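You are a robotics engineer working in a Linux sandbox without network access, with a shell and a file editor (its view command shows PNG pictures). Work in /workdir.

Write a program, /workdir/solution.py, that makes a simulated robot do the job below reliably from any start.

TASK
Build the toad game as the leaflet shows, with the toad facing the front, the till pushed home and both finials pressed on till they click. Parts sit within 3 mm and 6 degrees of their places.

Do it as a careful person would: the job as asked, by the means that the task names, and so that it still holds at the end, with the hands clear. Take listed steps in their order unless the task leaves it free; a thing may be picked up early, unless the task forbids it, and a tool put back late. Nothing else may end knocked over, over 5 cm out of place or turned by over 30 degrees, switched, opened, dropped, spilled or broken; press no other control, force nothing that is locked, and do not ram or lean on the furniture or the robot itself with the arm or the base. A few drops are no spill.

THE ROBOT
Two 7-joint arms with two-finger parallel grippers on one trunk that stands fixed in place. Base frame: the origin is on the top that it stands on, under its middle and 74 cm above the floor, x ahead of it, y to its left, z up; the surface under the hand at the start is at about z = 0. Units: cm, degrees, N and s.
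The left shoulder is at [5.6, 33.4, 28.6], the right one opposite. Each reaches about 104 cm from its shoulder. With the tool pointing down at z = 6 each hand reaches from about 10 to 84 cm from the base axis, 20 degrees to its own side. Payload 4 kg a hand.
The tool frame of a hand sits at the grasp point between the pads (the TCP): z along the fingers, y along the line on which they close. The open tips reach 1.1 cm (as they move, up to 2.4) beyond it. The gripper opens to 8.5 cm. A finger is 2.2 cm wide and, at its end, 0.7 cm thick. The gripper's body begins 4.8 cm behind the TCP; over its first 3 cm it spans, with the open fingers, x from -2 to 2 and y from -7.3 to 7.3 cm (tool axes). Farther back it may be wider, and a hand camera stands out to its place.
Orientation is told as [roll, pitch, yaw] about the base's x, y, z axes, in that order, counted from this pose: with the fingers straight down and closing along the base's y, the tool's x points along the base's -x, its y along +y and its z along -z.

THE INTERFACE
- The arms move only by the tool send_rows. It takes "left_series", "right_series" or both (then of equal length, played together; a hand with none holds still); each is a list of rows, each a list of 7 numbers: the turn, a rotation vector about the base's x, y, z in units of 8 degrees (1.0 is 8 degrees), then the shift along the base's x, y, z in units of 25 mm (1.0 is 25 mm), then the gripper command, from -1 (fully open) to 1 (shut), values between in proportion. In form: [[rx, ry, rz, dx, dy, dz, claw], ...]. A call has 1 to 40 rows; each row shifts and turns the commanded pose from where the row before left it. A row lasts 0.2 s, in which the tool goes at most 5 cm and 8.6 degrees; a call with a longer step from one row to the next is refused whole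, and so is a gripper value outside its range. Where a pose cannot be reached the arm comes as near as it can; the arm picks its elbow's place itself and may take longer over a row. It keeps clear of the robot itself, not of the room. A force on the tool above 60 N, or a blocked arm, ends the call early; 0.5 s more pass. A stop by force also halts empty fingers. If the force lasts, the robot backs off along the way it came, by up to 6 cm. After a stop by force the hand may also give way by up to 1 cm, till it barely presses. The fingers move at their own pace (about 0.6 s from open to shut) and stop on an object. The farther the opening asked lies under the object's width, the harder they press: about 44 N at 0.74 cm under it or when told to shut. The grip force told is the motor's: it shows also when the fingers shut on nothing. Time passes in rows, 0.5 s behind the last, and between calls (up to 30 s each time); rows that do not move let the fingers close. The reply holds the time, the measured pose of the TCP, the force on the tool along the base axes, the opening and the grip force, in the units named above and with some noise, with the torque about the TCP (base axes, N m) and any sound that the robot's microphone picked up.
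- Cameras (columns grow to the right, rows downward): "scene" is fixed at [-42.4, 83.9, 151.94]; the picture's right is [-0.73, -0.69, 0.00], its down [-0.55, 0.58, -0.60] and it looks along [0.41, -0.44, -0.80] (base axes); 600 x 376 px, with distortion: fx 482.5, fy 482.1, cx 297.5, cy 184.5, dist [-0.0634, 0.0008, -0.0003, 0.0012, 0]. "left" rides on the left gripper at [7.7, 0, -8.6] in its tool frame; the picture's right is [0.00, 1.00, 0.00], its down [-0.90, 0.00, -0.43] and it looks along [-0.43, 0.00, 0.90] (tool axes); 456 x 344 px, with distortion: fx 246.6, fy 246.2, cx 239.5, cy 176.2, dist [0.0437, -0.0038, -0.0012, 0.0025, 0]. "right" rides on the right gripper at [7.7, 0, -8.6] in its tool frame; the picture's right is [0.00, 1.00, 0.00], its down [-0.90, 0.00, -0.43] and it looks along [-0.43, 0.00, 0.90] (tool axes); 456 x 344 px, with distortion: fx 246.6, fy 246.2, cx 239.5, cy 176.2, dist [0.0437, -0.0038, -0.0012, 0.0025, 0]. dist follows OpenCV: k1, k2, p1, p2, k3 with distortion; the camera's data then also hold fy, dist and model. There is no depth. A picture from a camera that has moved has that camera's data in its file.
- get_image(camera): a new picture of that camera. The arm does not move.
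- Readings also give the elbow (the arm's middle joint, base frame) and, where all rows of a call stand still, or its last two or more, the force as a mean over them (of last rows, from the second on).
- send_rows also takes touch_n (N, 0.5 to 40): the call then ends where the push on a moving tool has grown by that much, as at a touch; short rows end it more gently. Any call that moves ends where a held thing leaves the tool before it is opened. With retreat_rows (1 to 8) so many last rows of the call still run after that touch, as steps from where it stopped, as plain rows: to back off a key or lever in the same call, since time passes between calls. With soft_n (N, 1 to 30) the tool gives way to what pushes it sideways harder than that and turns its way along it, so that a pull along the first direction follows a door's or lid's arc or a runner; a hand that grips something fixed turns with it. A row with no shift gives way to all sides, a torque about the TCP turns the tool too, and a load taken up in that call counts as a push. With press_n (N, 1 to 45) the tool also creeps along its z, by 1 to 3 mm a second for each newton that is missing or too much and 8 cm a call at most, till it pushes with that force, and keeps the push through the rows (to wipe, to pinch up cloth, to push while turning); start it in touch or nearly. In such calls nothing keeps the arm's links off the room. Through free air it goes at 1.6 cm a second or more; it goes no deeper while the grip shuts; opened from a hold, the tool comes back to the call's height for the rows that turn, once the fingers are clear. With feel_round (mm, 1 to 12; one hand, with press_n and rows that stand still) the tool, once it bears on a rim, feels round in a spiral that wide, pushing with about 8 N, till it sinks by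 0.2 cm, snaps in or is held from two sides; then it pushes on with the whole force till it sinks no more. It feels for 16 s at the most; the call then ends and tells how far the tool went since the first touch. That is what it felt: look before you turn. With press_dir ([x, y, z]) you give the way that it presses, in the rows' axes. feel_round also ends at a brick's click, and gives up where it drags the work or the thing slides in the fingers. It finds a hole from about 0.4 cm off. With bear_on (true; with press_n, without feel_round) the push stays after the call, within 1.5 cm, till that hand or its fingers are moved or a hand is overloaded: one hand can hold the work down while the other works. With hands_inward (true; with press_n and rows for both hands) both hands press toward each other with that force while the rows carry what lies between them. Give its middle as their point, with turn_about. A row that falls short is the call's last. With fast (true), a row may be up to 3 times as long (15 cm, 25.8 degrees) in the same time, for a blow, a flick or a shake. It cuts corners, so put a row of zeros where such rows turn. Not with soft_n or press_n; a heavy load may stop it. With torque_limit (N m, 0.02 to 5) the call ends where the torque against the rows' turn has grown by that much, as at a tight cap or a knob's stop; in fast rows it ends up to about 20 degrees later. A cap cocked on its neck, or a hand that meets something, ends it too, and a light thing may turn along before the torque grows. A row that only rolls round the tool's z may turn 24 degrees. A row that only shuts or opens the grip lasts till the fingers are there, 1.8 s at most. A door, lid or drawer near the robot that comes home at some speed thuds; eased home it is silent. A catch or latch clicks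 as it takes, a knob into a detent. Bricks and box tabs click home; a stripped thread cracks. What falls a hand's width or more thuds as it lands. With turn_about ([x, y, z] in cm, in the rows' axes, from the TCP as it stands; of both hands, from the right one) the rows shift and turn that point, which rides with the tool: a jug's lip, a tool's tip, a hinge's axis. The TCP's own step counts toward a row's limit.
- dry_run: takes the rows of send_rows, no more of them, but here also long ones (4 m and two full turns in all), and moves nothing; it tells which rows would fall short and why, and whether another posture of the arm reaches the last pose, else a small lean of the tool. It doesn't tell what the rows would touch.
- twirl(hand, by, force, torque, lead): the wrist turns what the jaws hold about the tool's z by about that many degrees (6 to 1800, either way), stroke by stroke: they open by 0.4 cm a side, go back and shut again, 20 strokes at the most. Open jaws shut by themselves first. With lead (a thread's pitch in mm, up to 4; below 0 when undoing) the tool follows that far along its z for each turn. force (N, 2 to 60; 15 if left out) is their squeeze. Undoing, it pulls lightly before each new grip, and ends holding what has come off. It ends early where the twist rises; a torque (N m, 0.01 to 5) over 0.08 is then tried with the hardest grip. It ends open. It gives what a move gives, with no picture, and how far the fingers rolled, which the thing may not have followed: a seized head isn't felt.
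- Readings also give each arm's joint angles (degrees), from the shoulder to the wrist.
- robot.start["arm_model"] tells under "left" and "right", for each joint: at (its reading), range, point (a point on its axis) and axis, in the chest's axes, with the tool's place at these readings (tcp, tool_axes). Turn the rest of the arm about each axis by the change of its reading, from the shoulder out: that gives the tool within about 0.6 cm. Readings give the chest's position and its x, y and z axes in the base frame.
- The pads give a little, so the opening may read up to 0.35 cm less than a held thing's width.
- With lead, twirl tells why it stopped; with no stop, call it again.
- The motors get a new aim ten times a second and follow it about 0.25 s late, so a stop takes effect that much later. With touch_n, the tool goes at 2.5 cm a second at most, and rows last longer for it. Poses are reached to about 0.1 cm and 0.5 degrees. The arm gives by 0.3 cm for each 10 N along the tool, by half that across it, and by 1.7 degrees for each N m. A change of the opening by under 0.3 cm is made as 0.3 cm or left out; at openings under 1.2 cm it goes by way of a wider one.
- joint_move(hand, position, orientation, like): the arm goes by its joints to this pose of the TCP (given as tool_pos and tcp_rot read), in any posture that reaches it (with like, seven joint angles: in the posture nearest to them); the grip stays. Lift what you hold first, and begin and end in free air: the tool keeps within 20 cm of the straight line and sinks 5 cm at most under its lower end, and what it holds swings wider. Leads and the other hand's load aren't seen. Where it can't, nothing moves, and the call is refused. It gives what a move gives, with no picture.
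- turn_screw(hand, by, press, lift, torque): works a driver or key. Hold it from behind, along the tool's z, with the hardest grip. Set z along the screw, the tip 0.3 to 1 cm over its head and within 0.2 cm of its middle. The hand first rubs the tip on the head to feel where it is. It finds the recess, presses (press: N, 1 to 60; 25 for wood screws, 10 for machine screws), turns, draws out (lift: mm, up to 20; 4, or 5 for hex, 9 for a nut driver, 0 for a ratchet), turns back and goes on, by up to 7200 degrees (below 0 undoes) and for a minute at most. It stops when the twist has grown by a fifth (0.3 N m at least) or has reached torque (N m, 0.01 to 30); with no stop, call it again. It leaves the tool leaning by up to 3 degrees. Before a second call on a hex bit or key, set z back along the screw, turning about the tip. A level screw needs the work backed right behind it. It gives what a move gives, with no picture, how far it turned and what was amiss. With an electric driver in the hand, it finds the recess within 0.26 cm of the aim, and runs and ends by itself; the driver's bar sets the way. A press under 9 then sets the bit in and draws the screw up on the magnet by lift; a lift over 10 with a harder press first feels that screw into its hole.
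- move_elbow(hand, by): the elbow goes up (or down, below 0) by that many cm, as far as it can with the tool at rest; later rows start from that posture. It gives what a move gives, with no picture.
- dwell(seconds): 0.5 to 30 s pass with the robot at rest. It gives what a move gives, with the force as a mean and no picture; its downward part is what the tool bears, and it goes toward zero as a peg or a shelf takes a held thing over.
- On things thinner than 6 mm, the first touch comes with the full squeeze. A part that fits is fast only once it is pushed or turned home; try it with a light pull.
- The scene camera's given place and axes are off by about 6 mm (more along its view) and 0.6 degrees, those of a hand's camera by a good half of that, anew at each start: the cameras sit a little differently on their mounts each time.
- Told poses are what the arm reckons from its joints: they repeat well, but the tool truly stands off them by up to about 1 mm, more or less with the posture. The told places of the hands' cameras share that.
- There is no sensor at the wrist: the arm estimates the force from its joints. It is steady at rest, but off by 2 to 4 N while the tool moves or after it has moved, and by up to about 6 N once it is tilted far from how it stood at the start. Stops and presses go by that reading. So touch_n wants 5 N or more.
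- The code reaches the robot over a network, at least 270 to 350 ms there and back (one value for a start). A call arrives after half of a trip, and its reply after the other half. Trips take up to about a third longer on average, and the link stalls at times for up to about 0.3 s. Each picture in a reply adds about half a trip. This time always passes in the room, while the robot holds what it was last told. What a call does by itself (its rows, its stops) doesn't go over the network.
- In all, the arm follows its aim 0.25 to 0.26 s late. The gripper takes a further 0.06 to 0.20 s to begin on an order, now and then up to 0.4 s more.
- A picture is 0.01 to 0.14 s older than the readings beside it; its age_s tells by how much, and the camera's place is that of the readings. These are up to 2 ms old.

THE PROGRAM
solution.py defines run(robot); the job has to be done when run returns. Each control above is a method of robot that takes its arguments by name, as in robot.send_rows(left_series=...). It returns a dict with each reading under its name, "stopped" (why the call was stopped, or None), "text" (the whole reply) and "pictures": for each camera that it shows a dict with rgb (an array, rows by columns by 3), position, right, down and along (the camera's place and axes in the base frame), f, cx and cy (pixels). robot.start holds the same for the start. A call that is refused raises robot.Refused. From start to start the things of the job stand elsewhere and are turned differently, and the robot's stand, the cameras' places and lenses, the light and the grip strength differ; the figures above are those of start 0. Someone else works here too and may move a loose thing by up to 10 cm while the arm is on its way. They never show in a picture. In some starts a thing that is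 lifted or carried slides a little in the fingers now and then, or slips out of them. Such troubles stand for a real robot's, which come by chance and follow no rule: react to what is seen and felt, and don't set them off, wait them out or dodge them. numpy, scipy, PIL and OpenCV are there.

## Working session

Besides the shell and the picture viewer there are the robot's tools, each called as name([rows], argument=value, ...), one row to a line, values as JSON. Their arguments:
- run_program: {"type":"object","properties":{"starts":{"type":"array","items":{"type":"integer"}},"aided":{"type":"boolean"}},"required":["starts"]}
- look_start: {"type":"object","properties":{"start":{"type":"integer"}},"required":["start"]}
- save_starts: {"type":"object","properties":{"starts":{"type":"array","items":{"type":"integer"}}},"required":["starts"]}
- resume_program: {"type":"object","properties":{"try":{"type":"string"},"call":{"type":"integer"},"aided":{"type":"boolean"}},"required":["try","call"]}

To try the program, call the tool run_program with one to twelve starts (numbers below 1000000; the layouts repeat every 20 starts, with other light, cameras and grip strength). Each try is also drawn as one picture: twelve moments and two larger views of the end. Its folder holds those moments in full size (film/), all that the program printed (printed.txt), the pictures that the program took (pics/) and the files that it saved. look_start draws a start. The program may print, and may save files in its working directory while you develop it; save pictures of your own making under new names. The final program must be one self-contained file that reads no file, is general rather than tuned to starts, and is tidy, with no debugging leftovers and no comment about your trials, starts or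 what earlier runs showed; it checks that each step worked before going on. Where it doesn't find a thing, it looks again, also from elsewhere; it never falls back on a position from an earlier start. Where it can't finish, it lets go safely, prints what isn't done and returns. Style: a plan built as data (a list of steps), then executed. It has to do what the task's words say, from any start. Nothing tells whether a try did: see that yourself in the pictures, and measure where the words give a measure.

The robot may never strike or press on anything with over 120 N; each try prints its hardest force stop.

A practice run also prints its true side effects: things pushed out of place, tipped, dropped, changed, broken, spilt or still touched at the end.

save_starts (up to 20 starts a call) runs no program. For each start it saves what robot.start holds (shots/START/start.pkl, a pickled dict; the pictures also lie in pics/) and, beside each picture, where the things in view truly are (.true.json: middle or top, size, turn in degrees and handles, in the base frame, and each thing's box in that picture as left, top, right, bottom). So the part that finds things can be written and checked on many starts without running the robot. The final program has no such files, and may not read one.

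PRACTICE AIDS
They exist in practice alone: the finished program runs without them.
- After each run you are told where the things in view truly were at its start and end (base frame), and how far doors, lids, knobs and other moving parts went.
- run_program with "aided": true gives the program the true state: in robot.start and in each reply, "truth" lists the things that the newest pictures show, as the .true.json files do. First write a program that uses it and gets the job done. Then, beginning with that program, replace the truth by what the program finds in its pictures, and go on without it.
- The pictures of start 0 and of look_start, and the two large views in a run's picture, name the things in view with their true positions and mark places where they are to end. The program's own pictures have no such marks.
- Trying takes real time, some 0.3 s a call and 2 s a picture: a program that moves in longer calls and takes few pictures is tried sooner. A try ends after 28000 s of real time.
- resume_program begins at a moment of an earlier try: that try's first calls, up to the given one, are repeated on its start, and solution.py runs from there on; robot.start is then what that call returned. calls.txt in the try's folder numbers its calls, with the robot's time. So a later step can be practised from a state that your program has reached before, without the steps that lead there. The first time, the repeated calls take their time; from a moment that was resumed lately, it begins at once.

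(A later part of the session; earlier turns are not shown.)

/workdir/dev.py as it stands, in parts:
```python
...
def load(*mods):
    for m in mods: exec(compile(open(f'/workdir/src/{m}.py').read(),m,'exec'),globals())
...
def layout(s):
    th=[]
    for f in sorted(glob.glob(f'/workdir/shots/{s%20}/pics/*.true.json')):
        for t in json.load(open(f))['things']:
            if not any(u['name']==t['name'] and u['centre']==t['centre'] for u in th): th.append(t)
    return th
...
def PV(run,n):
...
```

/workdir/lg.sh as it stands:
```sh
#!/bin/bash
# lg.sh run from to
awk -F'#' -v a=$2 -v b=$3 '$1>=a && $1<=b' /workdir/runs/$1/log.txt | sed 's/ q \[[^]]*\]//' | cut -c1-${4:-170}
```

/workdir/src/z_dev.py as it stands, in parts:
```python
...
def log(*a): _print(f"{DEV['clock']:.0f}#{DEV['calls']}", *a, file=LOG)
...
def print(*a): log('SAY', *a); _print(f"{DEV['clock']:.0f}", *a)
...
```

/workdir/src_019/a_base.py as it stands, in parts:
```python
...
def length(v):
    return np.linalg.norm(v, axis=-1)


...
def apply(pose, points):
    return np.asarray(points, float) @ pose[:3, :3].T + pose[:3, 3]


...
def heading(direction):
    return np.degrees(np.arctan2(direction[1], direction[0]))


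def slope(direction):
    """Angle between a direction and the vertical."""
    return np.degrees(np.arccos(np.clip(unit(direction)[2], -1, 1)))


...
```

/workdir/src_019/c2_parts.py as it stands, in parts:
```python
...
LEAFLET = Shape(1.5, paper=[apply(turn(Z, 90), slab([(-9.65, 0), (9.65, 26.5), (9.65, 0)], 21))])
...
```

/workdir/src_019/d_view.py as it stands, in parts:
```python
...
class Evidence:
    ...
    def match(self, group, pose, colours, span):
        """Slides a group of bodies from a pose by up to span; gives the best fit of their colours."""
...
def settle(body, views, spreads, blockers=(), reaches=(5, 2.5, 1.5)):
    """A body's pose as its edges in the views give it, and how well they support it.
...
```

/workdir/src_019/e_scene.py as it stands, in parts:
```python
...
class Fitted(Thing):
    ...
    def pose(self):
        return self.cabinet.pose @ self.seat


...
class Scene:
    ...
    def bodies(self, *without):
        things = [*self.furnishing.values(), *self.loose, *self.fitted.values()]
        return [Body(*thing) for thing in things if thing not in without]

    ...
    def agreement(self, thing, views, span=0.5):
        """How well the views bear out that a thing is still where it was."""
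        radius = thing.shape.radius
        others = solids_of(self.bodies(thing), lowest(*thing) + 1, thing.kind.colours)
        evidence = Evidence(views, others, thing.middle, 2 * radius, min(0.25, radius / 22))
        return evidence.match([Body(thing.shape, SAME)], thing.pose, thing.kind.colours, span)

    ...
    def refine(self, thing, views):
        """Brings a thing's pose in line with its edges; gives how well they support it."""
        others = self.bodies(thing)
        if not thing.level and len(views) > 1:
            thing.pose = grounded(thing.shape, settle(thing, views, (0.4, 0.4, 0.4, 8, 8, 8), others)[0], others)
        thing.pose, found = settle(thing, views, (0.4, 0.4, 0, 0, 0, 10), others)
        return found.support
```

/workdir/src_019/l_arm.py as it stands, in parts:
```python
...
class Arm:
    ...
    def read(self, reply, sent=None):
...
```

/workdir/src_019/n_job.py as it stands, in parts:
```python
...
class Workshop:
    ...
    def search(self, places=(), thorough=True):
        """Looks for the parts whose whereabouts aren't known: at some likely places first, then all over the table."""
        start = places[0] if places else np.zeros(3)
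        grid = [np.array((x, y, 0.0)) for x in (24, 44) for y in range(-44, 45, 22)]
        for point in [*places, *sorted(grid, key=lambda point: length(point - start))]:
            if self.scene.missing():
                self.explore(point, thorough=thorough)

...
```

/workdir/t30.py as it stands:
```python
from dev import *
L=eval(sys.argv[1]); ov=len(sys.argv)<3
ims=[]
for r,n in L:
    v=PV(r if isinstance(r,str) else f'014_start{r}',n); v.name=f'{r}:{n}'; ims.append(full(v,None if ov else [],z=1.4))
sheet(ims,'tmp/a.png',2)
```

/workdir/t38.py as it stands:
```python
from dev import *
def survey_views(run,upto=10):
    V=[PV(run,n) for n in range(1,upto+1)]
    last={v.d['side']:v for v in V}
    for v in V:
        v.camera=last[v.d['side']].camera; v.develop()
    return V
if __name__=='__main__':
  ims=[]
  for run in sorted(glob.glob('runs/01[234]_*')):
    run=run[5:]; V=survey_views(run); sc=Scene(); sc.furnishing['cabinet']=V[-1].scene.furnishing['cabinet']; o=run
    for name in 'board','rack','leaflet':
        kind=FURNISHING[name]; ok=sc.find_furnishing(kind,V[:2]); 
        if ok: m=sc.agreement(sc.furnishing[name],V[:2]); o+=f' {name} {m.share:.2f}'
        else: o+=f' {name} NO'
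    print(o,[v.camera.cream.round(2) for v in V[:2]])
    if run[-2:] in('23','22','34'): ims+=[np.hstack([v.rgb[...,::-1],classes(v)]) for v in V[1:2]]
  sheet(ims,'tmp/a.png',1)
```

View /workdir/tmp/a.png

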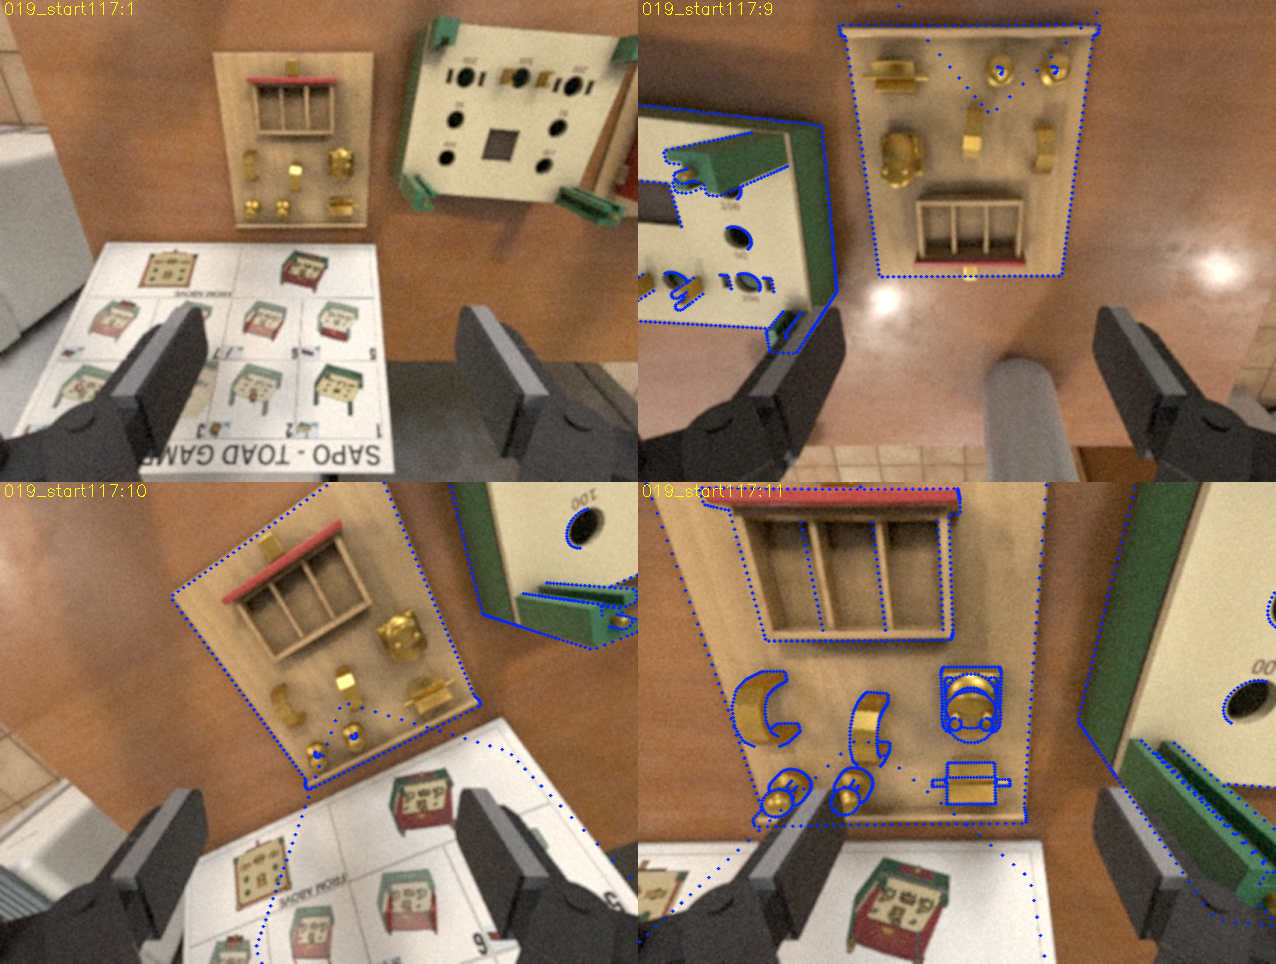

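```bash
cd /workdir && cat > t83.py <<'EOF'
from dev import *
for s in range(20):
    t=[t for t in layout(s) if 'leaflet' in t['name']][0]
    row=[]
    for r in sorted(glob.glob('runs/01[4-9]_start*')):
        if int(r.split('start')[1])%20==s:
            f=sorted(glob.glob(r+'/v0*.pkl'))
            if len(f)<14: continue
            d=pickle.load(open(f[12],'rb'))
            T=[T for k,T in d['things'] if k=='leaflet']
            if T:
                m=apply(T[0],LEAFLET.middle)
                row.append(f"{r[5:8]}_{r.split('start')[1]}: {length(m[:2]-t['centre'][:2]):.1f} {(heading(T[0][:3,0])-t['yaw']+180)%360-180:.0f}")
            else: row.append(r[5:]+' none')
    print(s,t['centre'],t['yaw'],'|',' | '.join(row))
EOF
OMP_NUM_THREADS=1 python t83.py; cat t45.py
```

```text
0 [58.9, -12.5, 13.3] -88.0 | 017_60: 0.8 -1 | 018_60: 0.8 -1
1 [60.9, -22.7, 13.3] -90.0 | 014_21: 0.5 0 | 017_61: 1.3 -2 | 018_81: 0.1 0
2 [57.1, -19.0, 13.3] -88.0 | 014_22: 0.4 0 | 016_42: 0.4 0 | 017_62: 0.7 -1 | 019_102: 0.4 -1
3 [59.9, -27.3, 13.3] -90.0 | 014_23: 0.8 -1 | 016_43: 0.7 2 | 018_83: 0.4 1 | 019_103: 0.3 4
4 [59.6, -22.7, 13.3] -91.0 | 017_64: 0.1 -1 | 018_64: 0.1 -1
5 [55.7, -22.8, 13.3] -89.0 | 016_45: 0.8 14 | 017_65: 0.4 1 | 019_105: 2.2 1
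6 [61.3, -24.8, 13.3] -91.0 | 014_26: 0.7 3 | 016_46: 0.3 1 | 018_86: 0.5 0
7 [60.9, -30.2, 13.3] -86.0 | 014_27: 0.4 1 | 015_27: 0.4 1 | 016_47: 0.6 1 | 019_107: 0.4 2
8 [60.2, -30.5, 13.3] -95.0 | 016_48: 0.5 1 | 017_68: 4.0 27 | 018_68: 4.0 27
9 [56.3, -22.2, 13.3] -89.0 | 014_29: 3.5 -3 | 016_49: 0.4 0 | 019_109: 0.3 0
10 [60.7, -28.8, 13.3] -91.0 | 014_30: 1.7 13 | 016_50: 0.5 0 | 017_70: 0.5 0 | 019_110: 0.6 0
11 [61.1, -26.2, 13.3] -90.0 | 016_51: 0.5 2 | 018_91: 0.8 2
12 [56.4, -31.3, 13.3] -92.0 | 014_32: 0.6 -2 | 016_52: 0.6 1 | 017_72: 0.8 -2 | 018_72: 0.8 -2 | 019_112: 0.8 -2
13 [60.8, -26.3, 13.3] -90.0 | 017_73: 0.6 0 | 018_73: 0.6 0
14 [55.6, -27.2, 13.3] -91.0 | 014_34: 0.3 1 | 017_74: 0.1 1 | 019_114: 1.1 -1
15 [60.1, -27.4, 13.3] -96.0 | 016_55: 0.5 1 | 018_95: 0.7 1 | 019_115: 0.5 1
16 [60.5, -29.9, 13.3] -88.0 | 014_36: 0.5 0 | 017_76: 0.4 0 | 018_76: 0.4 0
17 [58.8, -36.6, 13.3] -91.0 | 019_117: 2.6 43
18 [61.0, -18.5, 13.3] -92.0 | 014_38: 0.6 0 | 015_38: 0.6 0 | 017_78: 0.3 0 | 019_118: 0.7 0
19 [60.0, -31.6, 13.3] -90.0 | 014_39: 0.6 -2 | 016_59: 0.6 -2 | 019_119: 1.5 12
from t38 import *
from multiprocessing import Pool
def one(run):
    V=survey_views(run); sc=Scene(); sc.furnishing={'cabinet':V[-1].scene.furnishing['cabinet']}; tr=true_scene(int(run.split('start')[1])); t0=time.time()
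    for name in 'board','rack','leaflet': sc.find_furnishing(FURNISHING[name],V[:2])
    out=run+' '+' '.join(f'{k[:3]}{length(sc.furnishing[k].middle-t.middle):.1f}' if k in sc.furnishing else k+' NO' for k,t in tr.furnishing.items())
    sets=[([V[1],V[4],V[5]],'rack'),([V[0],V[8],V[9]],'board')] if not run.endswith('23') else [([V[0],V[6],V[7]],'board')]
    for views,tray in sets: sc.find_parts(views,sc.furnishing[tray].middle)
    for t in tr.loose:
        c=[p for p in sc.loose if p.kind is t.kind and length(p.middle-t.middle)<1.5]
        if not c: out+=f' MISSING {t.kind.name}'; continue
        p=c[0]; e=length(p.middle-t.middle); a=min(apart(p.pose@w,t.pose)[1] for w in t.kind.twins) if t.kind.name!='finial' else abs(slope(p.pose[:3,2])-slope(t.pose[:3,2]))
        if e>.35 or a>3: out+=f' {t.kind.name} {e:.2f}/{a:.0f}'
    return out+f' n={len(sc.loose)} {time.time()-t0:.0f}s'
if __name__=='__main__':
    for o in Pool(2).map(one,[r[5:] for r in sorted(glob.glob('runs/01[234]_*'))]): print(o)
```

```bash
cd /workdir && cat runs/01[4-9]_start*/log.txt | grep SAY | sed 's/^[0-9]*#[0-9]* SAY //' | sed 's/^[a-z ]*: //' | sort | uniq -c | sort -rn; ls runs/019_start118 | grep -v pkl; cat runs/019_start118/printed.txt | head -30
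```

```text
    183 the part can't be reached
     45 dev drop
     40 The toad game is built.
     30 it found no way there; nothing moved
     16 the fingers didn't get hold of the bridge
     14 there is no place to set the part down
     14 the toad can't be brought on as it is held
     13 the fingers didn't get hold of the finial
     12 the side wall has shifted in the fingers
      9 a part isn't where it was seen
      9 a part has been moved
      8 it doesn't face the front
      7 the finial slipped out of the fingers
      7 the bridge slipped out of the fingers
      5 Not done: right side wall, left finial, right finial, till
      4 the till slipped out of the fingers
      4 the fingers didn't get hold of the till
      4 the cabinet isn't where it was
      4 Not done: right finial, till
      3 the side wall slipped out of the fingers
      3 the mill slipped out of the fingers
      3 the fingers didn't get hold of the toad
      3 Not done: back wall, left side wall, right side wall, left finial, right finial, till
      2 the right hand didn't get where it was sent
      2 the left bridge won't go in
      2 the fingers didn't get hold of the side wall
      2 the back wall slipped out of the fingers
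      2 Not done: till
      2 Not done: left bridge, right bridge, back wall, left side wall, right side wall, left finial, right finial, till
      1 the till has shifted in the fingers
      1 the side wall can't be brought on as it is held
      1 the mill won't go in
      1 the left side wall sticks in its grooves
      1 the fingers didn't get hold of the mill
      1 the cabinet can't be found
      1 the back wall won't enter its grooves
      1 the back wall sticks in its grooves
      1 ^^^^^^^^^^^^^^^^^^^^^^^^^^^^^^^^^
      1 Not done: toad, mill, left bridge, right bridge, back wall, left side wall, right side wall, left finial, right finial, till
      1 Not done: toad, left finial, right finial, till
      1 Not done: right bridge, back wall, left side wall, right side wall, left finial, right finial, till
      1 Not done: left finial, right finial, till
      1 )
calls.txt
film
film.png
log.txt
pics
printed.txt
solution.py
496 right wall: the side wall slipped out of the fingers
876 The toad game is built.
```

```bash
cd /workdir && ./lg.sh 019_start118 604 760 190 | head -90; OMP_NUM_THREADS=1 python t30.py "[('019_start118',n) for n in (45,50,51,52)]"
```

```text
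604#295 l thread<<genexpr> 2 [34.82 4.42 18.06] e [0.11 -0.01 -0.05] 0.1 F [-1 0 -1] g 0.79 
606#296 l feel<thread 2 [34.98 4.33 17.94] e [0.55 -0.17 0.04] 1.3 F [0 -0 -0] g 0.79 TOUCH
607#297 l feel<thread 2 [35.17 4.32 18.05] e [0.36 -0.16 -0.07] 0.8 F [-1 -1 0] g 0.79 TOUCH
609#298 l feel<thread 1 [35.21 4.20 17.94] e [0.32 -0.04 0.04] 0.5 F [-2 1 0] g 0.79 TOUCH
610#299 l feel<thread 1 [35.26 4.22 17.99] e [0.27 -0.06 -0.01] 0.5 F [-6 -1 1] g 0.79 
610#300 LOOK 61 l sight<thread true-est [0.45 0.08 -0.96] tilt 4/0.6 yaw -3.0/-3.3
610#300    measure cabinet track_cabinet<sight [0.15 -0.07 0.00 0.00 0.00 0.91 0.00 0.00] sup 0.81
610#300    held side wall moved [0.01 0.00 -0.06] [-0.0 0.4 0.0] sup 0.70 true-est [0.44 0.11 -0.91] tilt 4/0.8 yaw -3.0/-3.3
612#301 l thread<<genexpr> 1 [35.96 4.14 17.24] e [-0.11 -0.03 -0.04] 0.2 F [-7 0 2] g 0.79 
620#302 l thread<<genexpr> 40 [36.13 4.09 16.23] e [-0.28 0.20 -0.23] 0.4 F [-1 -3 8] g 0.79 
622#303 l feel<thread 3 [36.19 4.12 15.39] e [-0.34 -0.01 -0.19] 0.4 F [4 -0 8] g 0.79 
622#304 LOOK 62 l sight<thread true-est [0.40 0.06 -1.11] tilt 2/1.3 yaw -3.0/-2.5
622#304    measure cabinet track_cabinet<sight [0.38 -0.31 0.00 0.00 0.00 2.38 0.00 0.00] sup 0.75
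622#304    short_by 1.58 1.53 1.62 
624#305 l feel<slide_down 5 [36.08 4.11 15.03] e [0.67 -0.26 -2.05] 2.2 F [-1 -0 -0] g 0.79 TOUCH
626#306 l feel<slide_down 5 [36.08 4.06 14.93] e [0.67 -0.21 -1.95] 1.8 F [-3 -1 1] g 0.79 TOUCH
627#307 l feel<slide_down 5 [36.08 4.03 14.91] e [0.67 -0.18 -1.93] 1.1 F [-4 -1 2] g 0.79 TOUCH
627#307    short_by 1.13 1.05 1.19 
629#308 l set_fingers<release 1 [36.08 4.01 14.91] e [0.00 0.02 0.00] 0.1 F [-0 -0 -0] g 2.38 
631#309 l deliver<advance 4 [36.21 4.15 17.96] e [-0.13 -0.13 -0.05] 0.5 F [-1 -1 -0] g 2.38 
632#310 l deliver<advance 2 [36.20 4.12 24.03] e [-0.05 -0.03 -0.03] 0.5 F [-0 -1 -2] g 2.38 
634#311 l set_fingers<deliver 1 [36.13 4.13 23.96] e [0.04 -0.03 0.05] 0.5 F [-0 -1 -1] g 8.53 
634#312 LOOK 63 l deliver<advance 
634#312    measure cabinet track_cabinet<inspect [0.00 -0.01 0.00 0.00 0.00 0.02 0.00 0.00] sup 0.77
634#312    advance ======== right wall True (3.7s)
636#313 l transit<dev_transit 2 [40.29 4.03 19.93] e [-0.05 0.00 0.09] 0.4 F [-2 -1 1] g 0.0 
637#314 l set_fingers<press 1 [40.22 4.04 19.98] e [0.05 -0.01 -0.00] 0.3 F [-1 0 1] g 0.0 
640#315 l feel<height 10 [40.28 3.98 17.31] e [-0.04 0.05 -0.99] 0.3 F [-0 0 2] g 0.0 TOUCH
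641#316 l feel<height 3 [40.33 3.98 17.32] e [-0.09 0.05 -1.00] 0.3 F [0 -0 2] g 0.0 TOUCH
643#317 l press<press 6 press_n=12 [40.35 3.99 17.30] e [-0.02 -0.01 0.02] 0.3 F [-2 1 12] g 0.0 
644#318 l press<press 1 [40.22 4.00 17.34] e [0.12 -0.01 0.63] 0.2 F [-0 -1 1] g 0.0 
646#319 l feel<height 3 [40.29 3.99 17.32] e [-0.05 0.04 -1.00] 0.2 F [0 -1 2] g 0.0 TOUCH
647#320 l press<advance 2 [40.27 4.00 18.82] e [0.02 -0.01 0.00] 0.1 F [-1 -1 -2] g 0.0 
648#321 l press<advance 2 [40.22 4.01 24.00] e [0.06 -0.01 0.00] 0.1 F [-1 -0 -1] g 0.0 
648#321    advance ======== right wall True 
648#321 PICK finial right g [0] 2.4  cost 3.6 open 3.4 [43.6 -20.3 2.4] level lean 0
655#322 l transit<dev_transit 12 [33.07 49.92 36.02] e [-0.07 0.08 -0.02] 0.0 F [0 -2 -0] g 0.0 
659#323 r transit<dev_transit 13 [43.64 -20.39 11.40] e [-0.07 0.06 0.02] 0.5 F [1 0 1] g 8.53 
659#324 LOOK 64 r pick_up<dev_pick 
659#324    measure finial refine<confirm [-0.07 0.00 0.00 0.00 0.00 -1.16 0.00 0.00] sup 1.00
661#325 r set_fingers<pick_up 1 [43.64 -20.39 11.40] e [-0.03 0.03 0.01] 0.5 F [1 0 0] g 3.35 
663#326 r close_in<pick_up 3 [43.42 -20.42 6.95] e [0.09 0.09 0.03] 0.2 F [1 -1 0] g 3.35 
664#327 r close_in<pick_up 2 [43.46 -20.38 7.03] e [0.05 0.05 -0.05] 0.2 F [2 -1 0] g 3.35 
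665#328 r close_in<pick_up 2 [43.57 -20.35 6.94] e [-0.06 0.02 0.04] 0.4 F [2 -0 2] g 3.35 
667#329 r close_in<pick_up 2 [43.47 -20.26 7.02] e [0.04 -0.07 -0.04] 0.3 F [1 -0 1] g 3.35 
669#330 r feel<pick_up 8 [43.52 -20.31 3.41] e [-0.01 -0.02 0.01] 0.3 F [2 -1 -0] g 3.35 
671#331 r set_fingers<pick_up 1 [43.51 -20.31 3.40] e [0.00 -0.01 0.01] 0.3 F [2 -1 -0] g 2.41 
672#332 r pick_up<dev_pick 4 [43.40 -20.31 5.88] e [0.11 -0.01 0.03] 0.3 F [0 1 -1] g 2.41 
674#333 r pick_up<dev_pick 4 [43.43 -20.28 10.96] e [0.03 -0.03 -0.07] 0.3 F [0 -1 -3] g 2.41 
679#334 r transit<dev_transit 18 [43.22 23.71 21.96] e [-0.09 -0.07 0.04] 0.3 F [0 -1 -1] g 2.41 
680#335 r transit<dev_transit 1 [43.10 23.56 21.05] e [0.03 0.08 0.05] 0.2 F [1 -1 1] g 2.41 
680#336 LOOK 65 r sight<set_in true-est [-0.06 0.20 -0.03] tilt 0/0.1 yaw 178.0/-0.1
680#336    measure cabinet track_cabinet<sight [-0.29 -0.05 0.00 0.00 0.00 -0.11 0.00 0.00] sup 0.79
682#337 r set_in<deliver 1 [43.57 23.58 20.04] e [-0.12 -0.01 -0.04] 0.1 F [0 -2 -1] g 2.41 
684#338 r feel<set_in 6 [43.49 23.61 18.40] e [-0.04 -0.04 -0.70] 0.1 F [1 -2 0] g 2.41 TOUCH
686#339 r feel<set_in 2 [43.47 23.56 18.40] e [-0.02 0.01 -0.70] 0.4 F [1 -2 1] g 2.41 TOUCH
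686#339    short_by 0.80 0.79 0.81 
687#340 r set_in<deliver 1 [43.49 23.59 18.70] e [-0.02 -0.03 0.05] 0.6 F [1 -1 -1] g 2.41 
687#341 LOOK 66 r sight<set_in true-est [-0.09 0.11 0.02] tilt 0/0.3 yaw 178.0/-0.1
687#341    measure cabinet track_cabinet<sight [-0.03 -0.06 0.00 0.00 0.00 -0.13 0.00 0.00] sup 0.78
689#342 r close_in<set_in 1 [42.86 23.50 18.77] e [-0.01 -0.01 -0.02] 0.6 F [0 0 1] g 2.41 
690#343 r close_in<set_in 2 [42.86 23.52 18.77] e [-0.01 -0.03 -0.02] 0.6 F [-0 0 0] g 2.41 
691#344 r close_in<set_in 2 [42.87 23.51 18.76] e [-0.02 -0.02 -0.01] 0.5 F [-0 -1 1] g 2.41 
693#345 r close_in<set_in 2 [42.81 23.46 18.69] e [0.04 0.03 0.06] 0.5 F [1 -3 0] g 2.41 
694#346 r feel<set_in 4 [42.84 23.45 18.38] e [0.01 0.04 -1.18] 0.5 F [0 -1 1] g 2.41 TOUCH
696#347 r feel<set_in 3 [42.83 23.44 18.38] e [0.02 0.05 -1.18] 0.3 F [0 -1 1] g 2.41 TOUCH
696#347    short_by 0.78 0.78 0.78 
699#348 r press<set_in 3 press_n=10 feel_round=2 [42.88 23.65 17.73] e [-0.05 -0.21 0.65] 0.7 F [1 -1 2] g 2.41  the right tool went since the first touch: [0.08, 0.2, -0.63] stopped in row 
700#349 r press<set_in 1 [42.88 23.61 18.25] e [-0.00 0.04 0.08] 0.0 F [2 -1 -1] g 2.41 
702#350 r feel<set_in 5 [42.89 23.63 17.74] e [-0.01 -0.00 -1.25] 0.0 F [1 -2 2] g 2.41 TOUCH
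704#351 r feel<set_in 4 [42.89 23.63 17.74] e [-0.01 -0.00 -1.25] 0.0 F [1 -2 3] g 2.41 TOUCH
704#351    short_by 0.14 0.13 0.15 
705#352 r set_fingers<release 1 [42.89 23.64 17.61] e [0.00 -0.01 0.13] 0.0 F [2 -2 1] g 4.0 
707#353 r deliver<advance 4 [42.88 23.62 20.67] e [0.01 0.02 0.00] 0.0 F [0 -0 -0] g 4.0 
708#354 r deliver<advance 1 [42.91 23.62 24.07] e [-0.02 0.01 -0.07] 0.0 F [-2 0 2] g 4.0 
710#355 r set_fingers<deliver 1 [42.89 23.62 24.02] e [0.01 0.00 0.02] 0.0 F [-2 1 2] g 8.53 
710#356 LOOK 67 r deliver<advance 
710#356    measure cabinet track_cabinet<inspect [0.05 0.04 0.00 0.00 0.00 0.20 0.00 0.00] sup 0.82
710#356    advance ======== left finial True (3.5s)
712#357 r transit<dev_transit 1 [42.92 23.67 23.68] e [0.04 -0.00 -0.01] 0.4 F [0 -1 -1] g 0.0 
713#358 r set_fingers<press 1 [42.92 23.66 23.64] e [0.02 0.01 0.03] 0.4 F [0 -1 -1] g 0.0 
716#359 r feel<height 10 [42.99 23.67 20.76] e [-0.03 -0.00 -0.79] 0.6 F [1 -1 1] g 0.0 TOUCH
718#360 r feel<height 2 [42.97 23.70 20.75] e [-0.01 -0.03 -0.78] 0.4 F [0 0 1] g 0.0 TOUCH
720#361 r press<press 6 press_n=25 [42.98 23.71 20.61] e [-0.01 -0.01 0.14] 0.7 F [-4 -6 25] g 0.0  heard: snap
722#362 r press<press 2 [42.98 23.71 20.61] e [-0.01 -0.01 1.05] 0.4 F [-2 -3 14] g 0.0 
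723#363 r feel<height 2 [42.98 23.69 20.61] e [-0.02 -0.02 -0.64] 0.7 F [-2 -2 20] g 0.0 
724#364 r press<advance 2 [42.97 23.64 20.64] e [0.01 0.05 1.47] 0.7 F [1 2 3] g 0.0 
726#365 r press<advance 1 [42.94 23.66 23.87] e [0.03 -0.02 0.13] 0.2 F [0 -0 0] g 0.0 
726#365    advance ======== left finial True 
726#365 PICK finial right g [1] 2.4  cost 1.2 open 4.0 [43.8 -15.9 2.4] level lean 0
```

View /workdir/tmp/a.png

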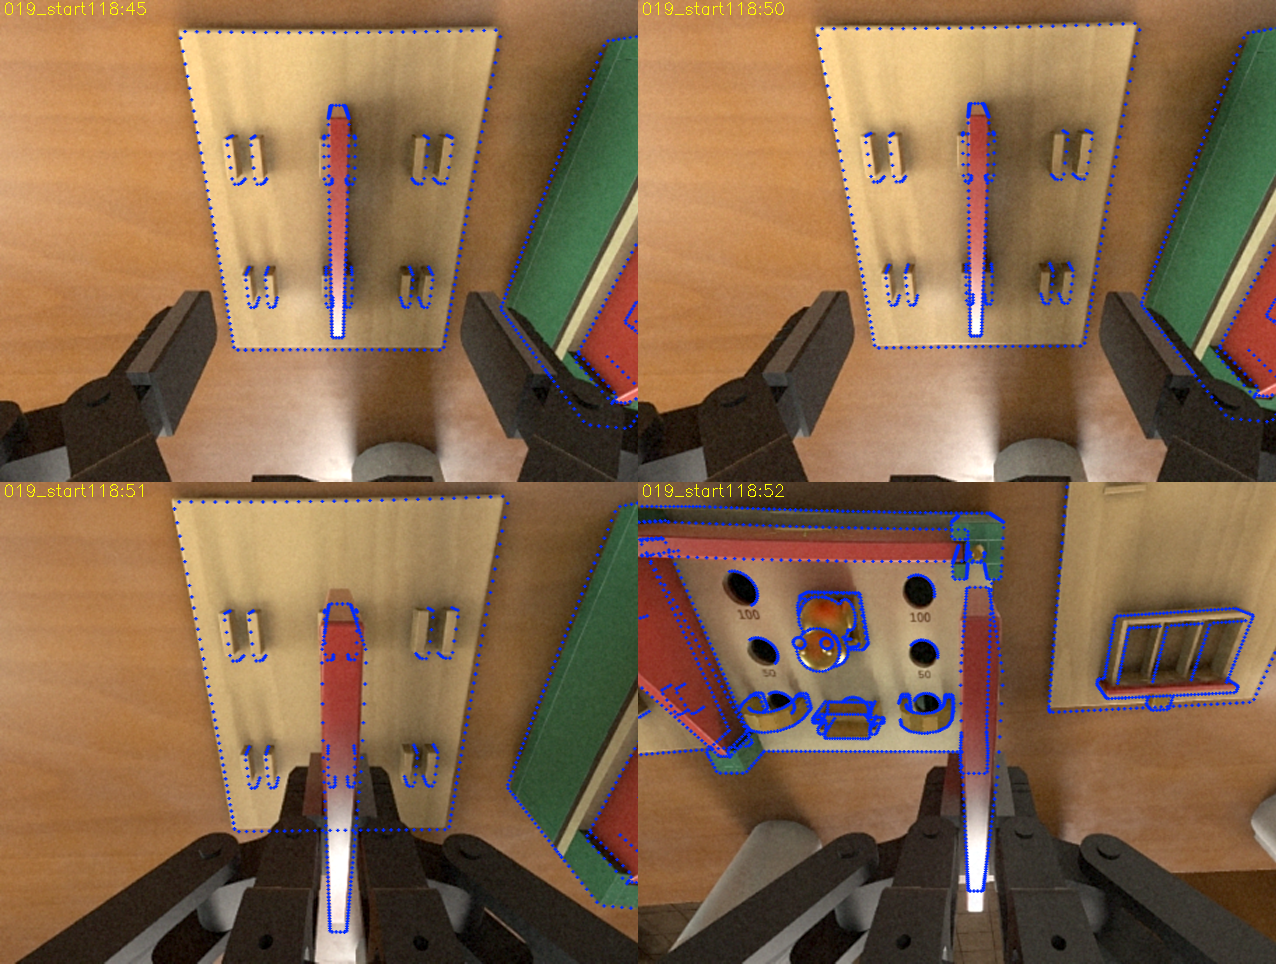

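```bash
cd /workdir && cat > t84.py <<'EOF'
from dev import *
from multiprocessing import Pool
import re
def one(run):
    out=[]
    L=open(f'runs/{run}/log.txt').read().split('\n')
    for i,l in enumerate(L):
        m=re.match(r'\S+ PICK (back wall|side wall) .*\[([-\d. ]+)\] (level)?',l)
        if not m: continue
        for k in L[i+1:i+12]:
            q=re.match(r'\S+ LOOK (\d+) . pick_up',k)
            if q: break
        else: continue
        v=PV(run,int(q[1])); c=np.array(m[2].split(),float)
        p=min([p for p in v.scene.loose if p.kind.name==m[1]],key=lambda p:length(p.middle-c))
        T=[t for t in v.d['truth'] if t['name']==m[1]]
        if not T: continue
        t=min(T,key=lambda t:length(p.middle-t['centre']))
        e0=p.pose[:3,:3].T@(t['centre']-p.middle); s=v.scene.refine(p,[v]); e1=p.pose[:3,:3].T@(t['centre']-p.middle)
        out.append((run,int(q[1]),m[1],round(slope(p.pose[:3,2])),*e0[:2],*e1[:2],s))
    return out
if __name__=='__main__':
    R=sum(Pool(2).map(one,[r[5:] for r in sorted(glob.glob('runs/01[6-9]_*'))]),[])
    for kind in 'back wall','side wall':
        A=np.array([r[4:] for r in R if r[2]==kind and r[3]<10]); ok=np.abs(A[:,:2]).max(1)<1; A=A[ok]
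        print(kind,len(A),'mean',A.mean(0).round(3),'std',A.std(0).round(3),'max',np.abs(A).max(0).round(2))
    for r in R:
        if np.abs(r[4:8]).max()>.22: print(*r[:4],np.round(r[4:],2))
EOF
OMP_NUM_THREADS=1 python t84.py
```

```text
back wall 53 mean [ 0.018 -0.031  0.066 -0.02   0.79 ] std [0.081 0.109 0.085 0.103 0.107] max [0.18 0.23 0.23 0.21 1.05]
side wall 100 mean [0.027 0.011 0.014 0.001 0.513] std [0.087 0.168 0.138 0.169 0.19 ] max [0.19 0.61 0.37 0.73 0.99]
016_start50 42 side wall 0 [0.   0.32 0.04 0.07 0.39]
017_start64 62 side wall 0 [ 0.04 -0.   -0.24  0.03  0.43]
017_start73 32 back wall 0 [-0.06 -0.23  0.01 -0.2   0.87]
017_start73 46 side wall 0 [-0.07  0.21 -0.18  0.3   0.35]
017_start73 51 side wall 0 [-0.18 -0.45 -0.04 -0.37  0.4 ]
017_start73 63 side wall 95 [-0.12 -0.08 -0.25 -0.09  0.5 ]
017_start73 66 side wall 90 [-0.18 -0.   -0.29 -0.    0.72]
017_start78 49 side wall 0 [ 0.08 -0.25  0.09 -0.28  0.5 ]
018_start64 46 side wall 0 [ 0.04 -0.   -0.3   0.08  0.4 ]
018_start68 54 side wall 0 [ 0.06 -0.01  0.24 -0.08  0.43]
018_start68 62 side wall 0 [0.03 0.08 0.32 0.06 0.39]
018_start72 66 side wall 0 [-0.05 -0.13 -0.35 -0.16  0.47]
018_start72 74 side wall 0 [0.11 0.33 0.15 0.24 0.34]
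018_start73 49 side wall 0 [-0.1  -0.16  0.   -0.26  0.48]
018_start73 57 side wall 0 [-0.07  0.43 -0.15  0.3   0.28]
018_start73 65 side wall 0 [0.12 0.23 0.06 0.2  0.79]
018_start73 73 side wall 158 [-0.53  0.17 -0.34  0.26  0.27]
018_start76 84 side wall 0 [0.09 0.54 0.05 0.41 0.31]
018_start81 62 side wall 0 [ 0.08 -0.22 -0.02 -0.2   0.82]
018_start95 40 back wall 0 [ 0.02 -0.23  0.07 -0.18  0.88]
018_start95 46 back wall 41 [ 0.12  0.24  0.86 -0.08  0.64]
018_start95 47 back wall 41 [ 0.86 -0.08  0.81 -0.16  0.53]
018_start95 54 back wall 90 [-0.23 -0.   -0.03 -0.    0.86]
018_start95 61 side wall 0 [ 0.06 -0.61  0.14 -0.73  0.36]
018_start95 69 side wall 0 [-0.02  0.41  0.07  0.19  0.25]
018_start95 74 side wall 0 [ 0.08 -0.24  0.09 -0.31  0.53]
019_start110 29 back wall 0 [-0.02  0.23  0.01  0.18  0.7 ]
019_start110 35 side wall 0 [-0.04  0.29 -0.06  0.27  0.36]
019_start110 43 side wall 0 [ 0.01  0.26 -0.32  0.17  0.4 ]
019_start112 35 side wall 0 [-0.15 -0.15 -0.2  -0.23  0.46]
019_start114 36 side wall 0 [-0.1   0.3  -0.03  0.26  0.33]
019_start114 44 side wall 0 [-0.06  0.27 -0.08  0.23  0.31]
019_start117 38 side wall 0 [-0.01  0.25 -0.09  0.3   0.52]
019_start118 45 side wall 0 [-0.02 -0.1  -0.28 -0.17  0.54]
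019_start118 50 side wall 0 [-0.01 -0.09  0.37 -0.15  0.47]
019_start119 36 back wall 0 [ 0.18 -0.07  0.23  0.02  0.75]
```

```bash
cd /workdir && cat > t85.py <<'EOF'
import re,glob,numpy as np
R=[]
for run in sorted(glob.glob('runs/01[6-9]_*')):
    last=''
    for l in open(run+'/log.txt'):
        m=re.search(r'LOOK (\d+) . (\S+)',l)
        if m: last=m.groups()
        m=re.search(r'held (\w+ wall) moved \[(.*?)\] \[(.*?)\] sup (\S+) true-est \[(.*?)\] tilt (\d+)/([\d.]+)',l)
        if m:
            e=np.array(m[5].split(),float); R.append((run[5:],last,m[1],e,int(m[6]),float(m[7]),float(m[4]),m[2],m[3]))
for k in 'back wall','side wall':
    E=np.array([r[3] for r in R if r[2]==k]); print(k,len(E),E.mean(0).round(2),E.std(0).round(2),np.percentile(np.abs(E),[50,90,97],axis=0).round(2))
for r in R:
    if abs(r[3][0])>.28 or abs(r[3][2])>.35 or abs(r[4]-r[5])>3: print(*r)
EOF
python t85.py | cut -c1-200
```

```text
back wall 205 [ 0.07 -0.    0.09] [0.15 0.09 0.78] [[0.09 0.05 0.06]
 [0.22 0.14 0.35]
 [0.51 0.19 3.5 ]]
side wall 449 [-0.    0.01 -0.05] [0.13 0.1  0.21] [[0.06 0.09 0.05]
 [0.19 0.16 0.16]
 [0.4  0.19 0.88]]
016_start48 ('42', 'deliver<advance') side wall [-0.16 -0.1   1.12] 1 0.2 0.64 -0.03 0.00 0.05 0.0 0.0 0.0
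016_start48 ('43', 'sight<slide_down') side wall [-0.15 -0.14  1.14] 2 1.0 0.63 -0.03 0.00 0.03 0.0 0.0 0.0
016_start48 ('44', 'sight<thread') side wall [-0.23 -0.14  0.99] 2 0.8 0.67 0.00 -0.00 0.05 0.0 -0.1 0.0
016_start48 ('45', 'sight<thread') side wall [-0.17 -0.11  1.04] 2 1.1 0.68 -0.00 0.00 0.05 -0.0 0.1 0.0
016_start48 ('46', 'sight<thread') side wall [-0.22 -0.06  0.93] 2 1.2 0.67 -0.00 -0.00 0.05 -0.0 0.1 0.0
017_start64 ('44', 'deliver<advance') back wall [ 0.3  -0.06  2.57] 0 8.2 0.6 -0.00 0.00 -0.16 0.0 -8.3 0.0
017_start64 ('45', 'sight<slide_down') back wall [ 0.25 -0.04  2.59] 8 0.2 0.7 0.00 0.00 0.02 -0.0 -0.1 0.0
017_start64 ('46', 'sight<thread') back wall [0.18 0.05 3.26] 13 8.4 0.71 0.12 -0.00 -0.43 0.0 -8.5 0.0
017_start64 ('47', 'sight<thread') back wall [ 0.54 -0.02  3.62] 32 0.4 0.54 0.00 -0.00 0.02 -0.0 0.0 0.0
017_start64 ('48', 'sight<thread') back wall [ 0.6  -0.01  3.58] 32 0.4 0.57 0.00 0.00 0.03 -0.0 0.0 0.0
017_start64 ('49', 'sight<thread') back wall [0.52 0.02 3.55] 33 0.1 0.55 0.00 0.00 0.00 -0.0 0.0 0.0
017_start64 ('50', 'sight<thread') back wall [0.58 0.03 3.63] 33 0.1 0.55 -0.03 -0.00 -0.00 -0.0 0.0 0.0
017_start64 ('51', 'sight<thread') back wall [0.55 0.02 3.66] 33 0.6 0.56 0.03 0.00 0.01 0.0 -0.2 -0.0
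017_start64 ('52', 'sight<thread') back wall [ 0.56 -0.01  3.57] 33 0.1 0.55 -0.03 -0.00 0.02 0.0 0.2 0.0
017_start64 ('53', 'sight<thread') back wall [0.56 0.01 3.53] 33 0.7 0.57 -0.00 0.00 0.01 0.0 0.1 0.0
017_start64 ('63', 'deliver<advance') side wall [-0.22 -0.01 -0.15] 0 3.5 0.66 -0.01 -0.00 0.12 0.0 3.2 0.0
018_start64 ('47', 'deliver<advance') side wall [-0.23  0.02 -0.08] 0 4.7 0.68 -0.08 0.00 0.10 0.0 -4.5 0.0
018_start72 ('67', 'deliver<advance') side wall [-0.41  0.07 -0.8 ] 0 7.4 0.66 -0.03 0.00 2.05 -0.0 -7.2 -0.0
018_start72 ('68', 'sight<slide_down') side wall [-0.34  0.16 -0.78] 8 1.2 0.79 0.00 0.00 0.00 -0.0 0.0 -0.0
018_start72 ('69', 'sight<thread') side wall [-0.42  0.13 -0.76] 8 1.2 0.78 0.00 0.00 0.00 -0.0 0.0 -0.0
018_start72 ('70', 'sight<thread') side wall [-0.4   0.13 -0.84] 9 1.3 0.8 0.00 0.00 0.00 -0.0 0.0 -0.0
018_start72 ('71', 'sight<thread') side wall [-0.35  0.15 -0.78] 9 1.5 0.79 -0.03 0.00 0.00 0.0 0.1 -0.0
018_start76 ('68', 'sight<thread') back wall [-0.32 -0.07 -0.35] 3 1.1 0.62 0.09 0.00 0.16 -0.0 1.3 0.0
018_start76 ('69', 'sight<thread') back wall [-0.18 -0.07 -0.57] 9 5.0 0.66 0.05 0.00 -0.12 -0.0 -4.6 0.0
018_start76 ('70', 'sight<thread') back wall [-0.17 -0.08 -0.64] 5 0.4 0.64 0.00 0.00 -0.02 -0.0 -0.3 0.0
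018_start76 ('71', 'sight<thread') back wall [-0.22 -0.04 -0.65] 8 2.6 0.66 0.10 0.00 -0.17 0.0 -2.6 -0.0
018_start76 ('72', 'sight<slide_down') back wall [ 0.19 -0.07 -1.25] 13 0.0 0.69 0.00 0.00 -0.01 -0.0 -0.1 -0.0
018_start76 ('73', 'sight<slide_down') back wall [ 0.46 -0.11 -1.62] 19 0.4 0.59 0.00 0.00 -0.01 -0.0 -0.1 -0.0
018_start76 ('74', 'sight<slide_down') back wall [ 0.42 -0.13 -1.59] 18 0.1 0.76 0.00 0.00 0.00 0.0 0.0 -0.0
018_start76 ('75', 'sight<slide_down') back wall [ 0.36 -0.08 -1.67] 19 0.3 0.74 0.00 0.00 0.00 0.0 0.0 -0.0
018_start95 ('57', 'sight<slide_down') back wall [ 0.09 -0.   -0.38] 1 0.2 0.67 -0.00 0.00 0.02 0.0 0.2 0.0
018_start95 ('58', 'sight<thread') back wall [ 0.12  0.02 -0.38] 1 0.3 0.67 0.00 0.00 0.00 0.0 0.0 0.0
018_start95 ('59', 'sight<thread') back wall [ 0.07 -0.02 -0.41] 1 0.2 0.68 -0.00 -0.00 0.00 0.0 0.0 0.0
019_start107 ('55', 'sight<slide_down') side wall [-0.05  0.05  0.61] 3 1.3 0.65 0.06 0.00 0.04 0.0 0.4 0.0
019_start107 ('56', 'sight<thread') side wall [-0.05  0.06  0.54] 3 1.4 0.68 -0.00 -0.00 0.05 -0.0 0.1 0.0
019_start107 ('57', 'sight<thread') side wall [-0.05  0.06  0.52] 2 1.7 0.66 -0.00 0.00 0.02 -0.0 0.6 0.0
019_start107 ('58', 'sight<thread') side wall [-0.05  0.04  0.54] 2 1.3 0.6 -0.00 -0.00 0.01 0.0 0.2 0.0
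019_start110 ('44', 'deliver<advance') side wall [-0.36 -0.21  0.02] 0 0.7 0.6 0.00 0.00 -0.05 -0.0 -0.9 0.0
019_start110 ('45', 'sight<slide_down') side wall [-0.52 -0.08 -0.91] 2 6.2 0.6 0.08 0.00 0.96 -0.0 -7.5 0.0
019_start110 ('46', 'sight<thread') side wall [-0.56 -0.03 -1.  ] 9 1.3 0.62 0.03 -0.00 0.01 -0.0 0.3 0.0
019_start110 ('47', 'sight<thread') side wall [-0.52  0.02 -0.97] 9 1.4 0.61 -0.03 0.00 0.00 -0.0 -0.0 0.0
019_start110 ('48', 'sight<thread') side wall [-0.53 -0.   -1.01] 9 1.5 0.64 -0.03 0.00 0.00 -0.0 0.1 0.0
019_start118 ('51', 'deliver<advance') side wall [ 0.33  0.09 -0.97] 0 7.5 0.68 0.06 0.00 0.95 0.0 7.8 0.0
019_start118 ('52', 'sight<slide_down') side wall [ 0.39  0.11 -0.38] 7 1.8 0.51 0.04 0.00 0.05 -0.0 1.0 -0.0
019_start118 ('53', 'sight<thread') side wall [ 0.38  0.11 -0.41] 7 0.9 0.52 -0.00 0.00 -0.03 -0.0 -0.1 -0.0
019_start118 ('54', 'sight<thread') side wall [ 0.42  0.13 -0.09] 7 5.9 0.61 -0.05 0.00 -0.28 0.0 -6.8 -0.0
019_start118 ('55', 'sight<thread') side wall [ 0.64  0.09 -0.4 ] 1 8.9 0.69 -0.17 0.00 0.25 -0.0 -9.6 0.0
019_start118 ('56', 'sight<thread') side wall [ 0.49  0.12 -0.75] 10 5.2 0.77 0.10 0.00 0.41 -0.0 4.5 -0.0
019_start118 ('57', 'sight<thread') side wall [ 0.53  0.06 -0.95] 6 2.5 0.71 0.01 -0.00 0.17 -0.0 1.8 -0.0
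019_start118 ('58', 'sight<thread') side wall [ 0.41  0.06 -0.95] 5 1.3 0.68 0.06 0.00 0.00 0.0 0.1 -0.0
019_start118 ('59', 'sight<thread') side wall [ 0.45  0.13 -0.97] 5 0.9 0.66 0.00 -0.00 0.00 -0.0 0.1 0.0
019_start118 ('61', 'sight<thread') side wall [ 0.44  0.11 -0.91] 4 0.8 0.7 0.01 0.00 -0.06 -0.0 0.4 0.0
```

```bash
cd /workdir && cat > t86.py <<'EOF'
from dev import *
from multiprocessing import Pool
import re
def one(run):
    L=open(f'runs/{run}/log.txt').read()
    if 'is built' not in L: return []
    n=len(glob.glob(f'runs/{run}/v*.pkl')); V=[PV(run,k) for k in (n-1,n)]; sc=V[1].scene; out=[]
    for name,p in sc.fitted.items():
        if 'wall' in name:
            m=sc.agreement(p,V); f=settle(p,V,(0.15,0.15,0.05,0,0,3),sc.bodies(p),(3,1.5))[1]
            out.append((run,name,round(m.share,2),round(m.seen,2),round(f.support,2)))
    return out,V[1].d['where']
if __name__=='__main__':
    for o in Pool(2).map(one,[r[5:] for r in sorted(glob.glob('runs/01[6-9]_*'))]):
        if o: print(o[0][0][0],*[f'{x[1]}: {x[2]:.2f} {x[4]:.2f} |' for x in o[0]])
EOF
OMP_NUM_THREADS=1 python t86.py; ls runs/019_start118/v*.pkl | tail -1; OMP_NUM_THREADS=1 python t30.py "[('019_start118',n) for n in (62,63,80,81)]"
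```

```text
016_start43 back wall: 0.75 0.79 | left side wall: 0.98 0.59 | right side wall: 0.98 0.94 |
016_start45 back wall: 0.58 1.03 | left side wall: 0.94 1.01 | right side wall: 0.96 0.97 |
016_start46 back wall: 0.63 1.02 | left side wall: 0.96 0.78 | right side wall: 0.92 0.78 |
016_start47 back wall: 0.64 0.91 | left side wall: 0.99 0.92 | right side wall: 0.96 0.80 |
016_start48 back wall: 0.73 0.99 | left side wall: 0.90 0.98 | right side wall: 0.95 1.02 |
016_start49 back wall: 0.79 0.76 | left side wall: 0.96 0.83 | right side wall: 0.97 1.03 |
016_start50 back wall: 0.63 0.91 | left side wall: 0.96 0.92 | right side wall: 0.96 0.65 |
016_start51 back wall: 0.69 0.90 | left side wall: 0.94 0.93 | right side wall: 0.91 0.87 |
016_start55 back wall: 0.60 0.87 | left side wall: 0.94 0.70 | right side wall: 0.98 0.86 |
016_start59 back wall: 0.64 0.90 | left side wall: 0.93 0.81 | right side wall: 0.92 0.89 |
017_start61 back wall: 0.71 1.00 | left side wall: 0.93 0.81 | right side wall: 0.96 0.96 |
017_start62 back wall: 0.68 1.05 | left side wall: 0.96 1.00 | right side wall: 0.88 0.95 |
017_start65 back wall: 0.59 0.95 | left side wall: 0.98 0.91 | right side wall: 0.98 0.83 |
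017_start70 back wall: 0.59 0.92 | left side wall: 0.97 0.73 | right side wall: 0.96 0.81 |
017_start73 back wall: 0.78 0.82 | left side wall: 0.97 0.84 | right side wall: 0.93 0.97 |
017_start74 back wall: 0.66 1.02 | left side wall: 0.98 0.93 | right side wall: 0.89 0.82 |
017_start78 back wall: 0.66 0.99 | left side wall: 0.94 1.00 | right side wall: 0.92 1.07 |
018_start64 back wall: 0.71 0.92 | left side wall: 0.95 0.88 | right side wall: 0.95 0.75 |
018_start68 back wall: 0.74 0.98 | left side wall: 0.92 0.92 | right side wall: 0.96 1.02 |
018_start73 back wall: 0.78 0.77 | left side wall: 0.96 0.83 | right side wall: 0.94 0.95 |
018_start76 back wall: 0.63 1.02 | left side wall: 0.96 0.96 | right side wall: 0.95 0.93 |
018_start83 back wall: 0.66 0.78 | left side wall: 0.94 0.72 | right side wall: 0.97 0.87 |
018_start86 back wall: 0.61 0.99 | left side wall: 0.98 0.87 | right side wall: 0.94 0.79 |
018_start91 back wall: 0.69 0.82 | left side wall: 0.91 1.01 | right side wall: 0.92 0.86 |
018_start95 back wall: 0.67 0.86 | left side wall: 0.95 0.79 | right side wall: 0.98 0.82 |
019_start102 back wall: 0.62 0.83 | left wall: 0.93 0.87 | right wall: 0.91 0.81 |
019_start103 back wall: 0.65 0.99 | left wall: 0.93 0.76 | right wall: 0.95 0.93 |
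019_start105 back wall: 0.64 0.92 | left wall: 0.99 0.80 | right wall: 0.97 0.75 |
019_start107 back wall: 0.63 0.93 | left wall: 0.97 0.92 | right wall: 0.93 0.77 |
019_start109 back wall: 0.75 0.77 | left wall: 0.96 0.73 | right wall: 0.97 0.94 |
019_start110 back wall: 0.69 1.02 | left wall: 0.98 1.00 | right wall: 0.93 0.87 |
019_start112 back wall: 0.70 0.96 | left wall: 0.95 1.03 | right wall: 0.95 1.03 |
019_start114 back wall: 0.61 1.00 | left wall: 0.94 0.99 | right wall: 0.95 0.85 |
019_start115 back wall: 0.73 0.97 | left wall: 0.94 0.83 | right wall: 0.98 0.96 |
019_start118 back wall: 0.72 1.00 | left wall: 0.92 0.85 | right wall: 0.85 0.39 |
019_start119 back wall: 0.71 0.95 | left wall: 0.94 0.98 | right wall: 0.94 0.98 |
runs/019_start118/v080.pklTraceback (most recent call last):
  File "/workdir/t30.py", line 5, in <module>
    v=PV(r if isinstance(r,str) else f'014_start{r}',n); v.name=f'{r}:{n}'; ims.append(full(v,None if ov else [],z=1.4))
  File "/workdir/dev.py", line 69, in PV
    d=pickle.load(open(f'/workdir/runs/{run}/v{n:03d}.pkl','rb'))
                  ~~~~^^^^^^^^^^^^^^^^^^^^^^^^^^^^^^^^^^^^^^^^^^
FileNotFoundError: [Errno 2] No such file or directory: '/workdir/runs/019_start118/v081.pkl'
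```

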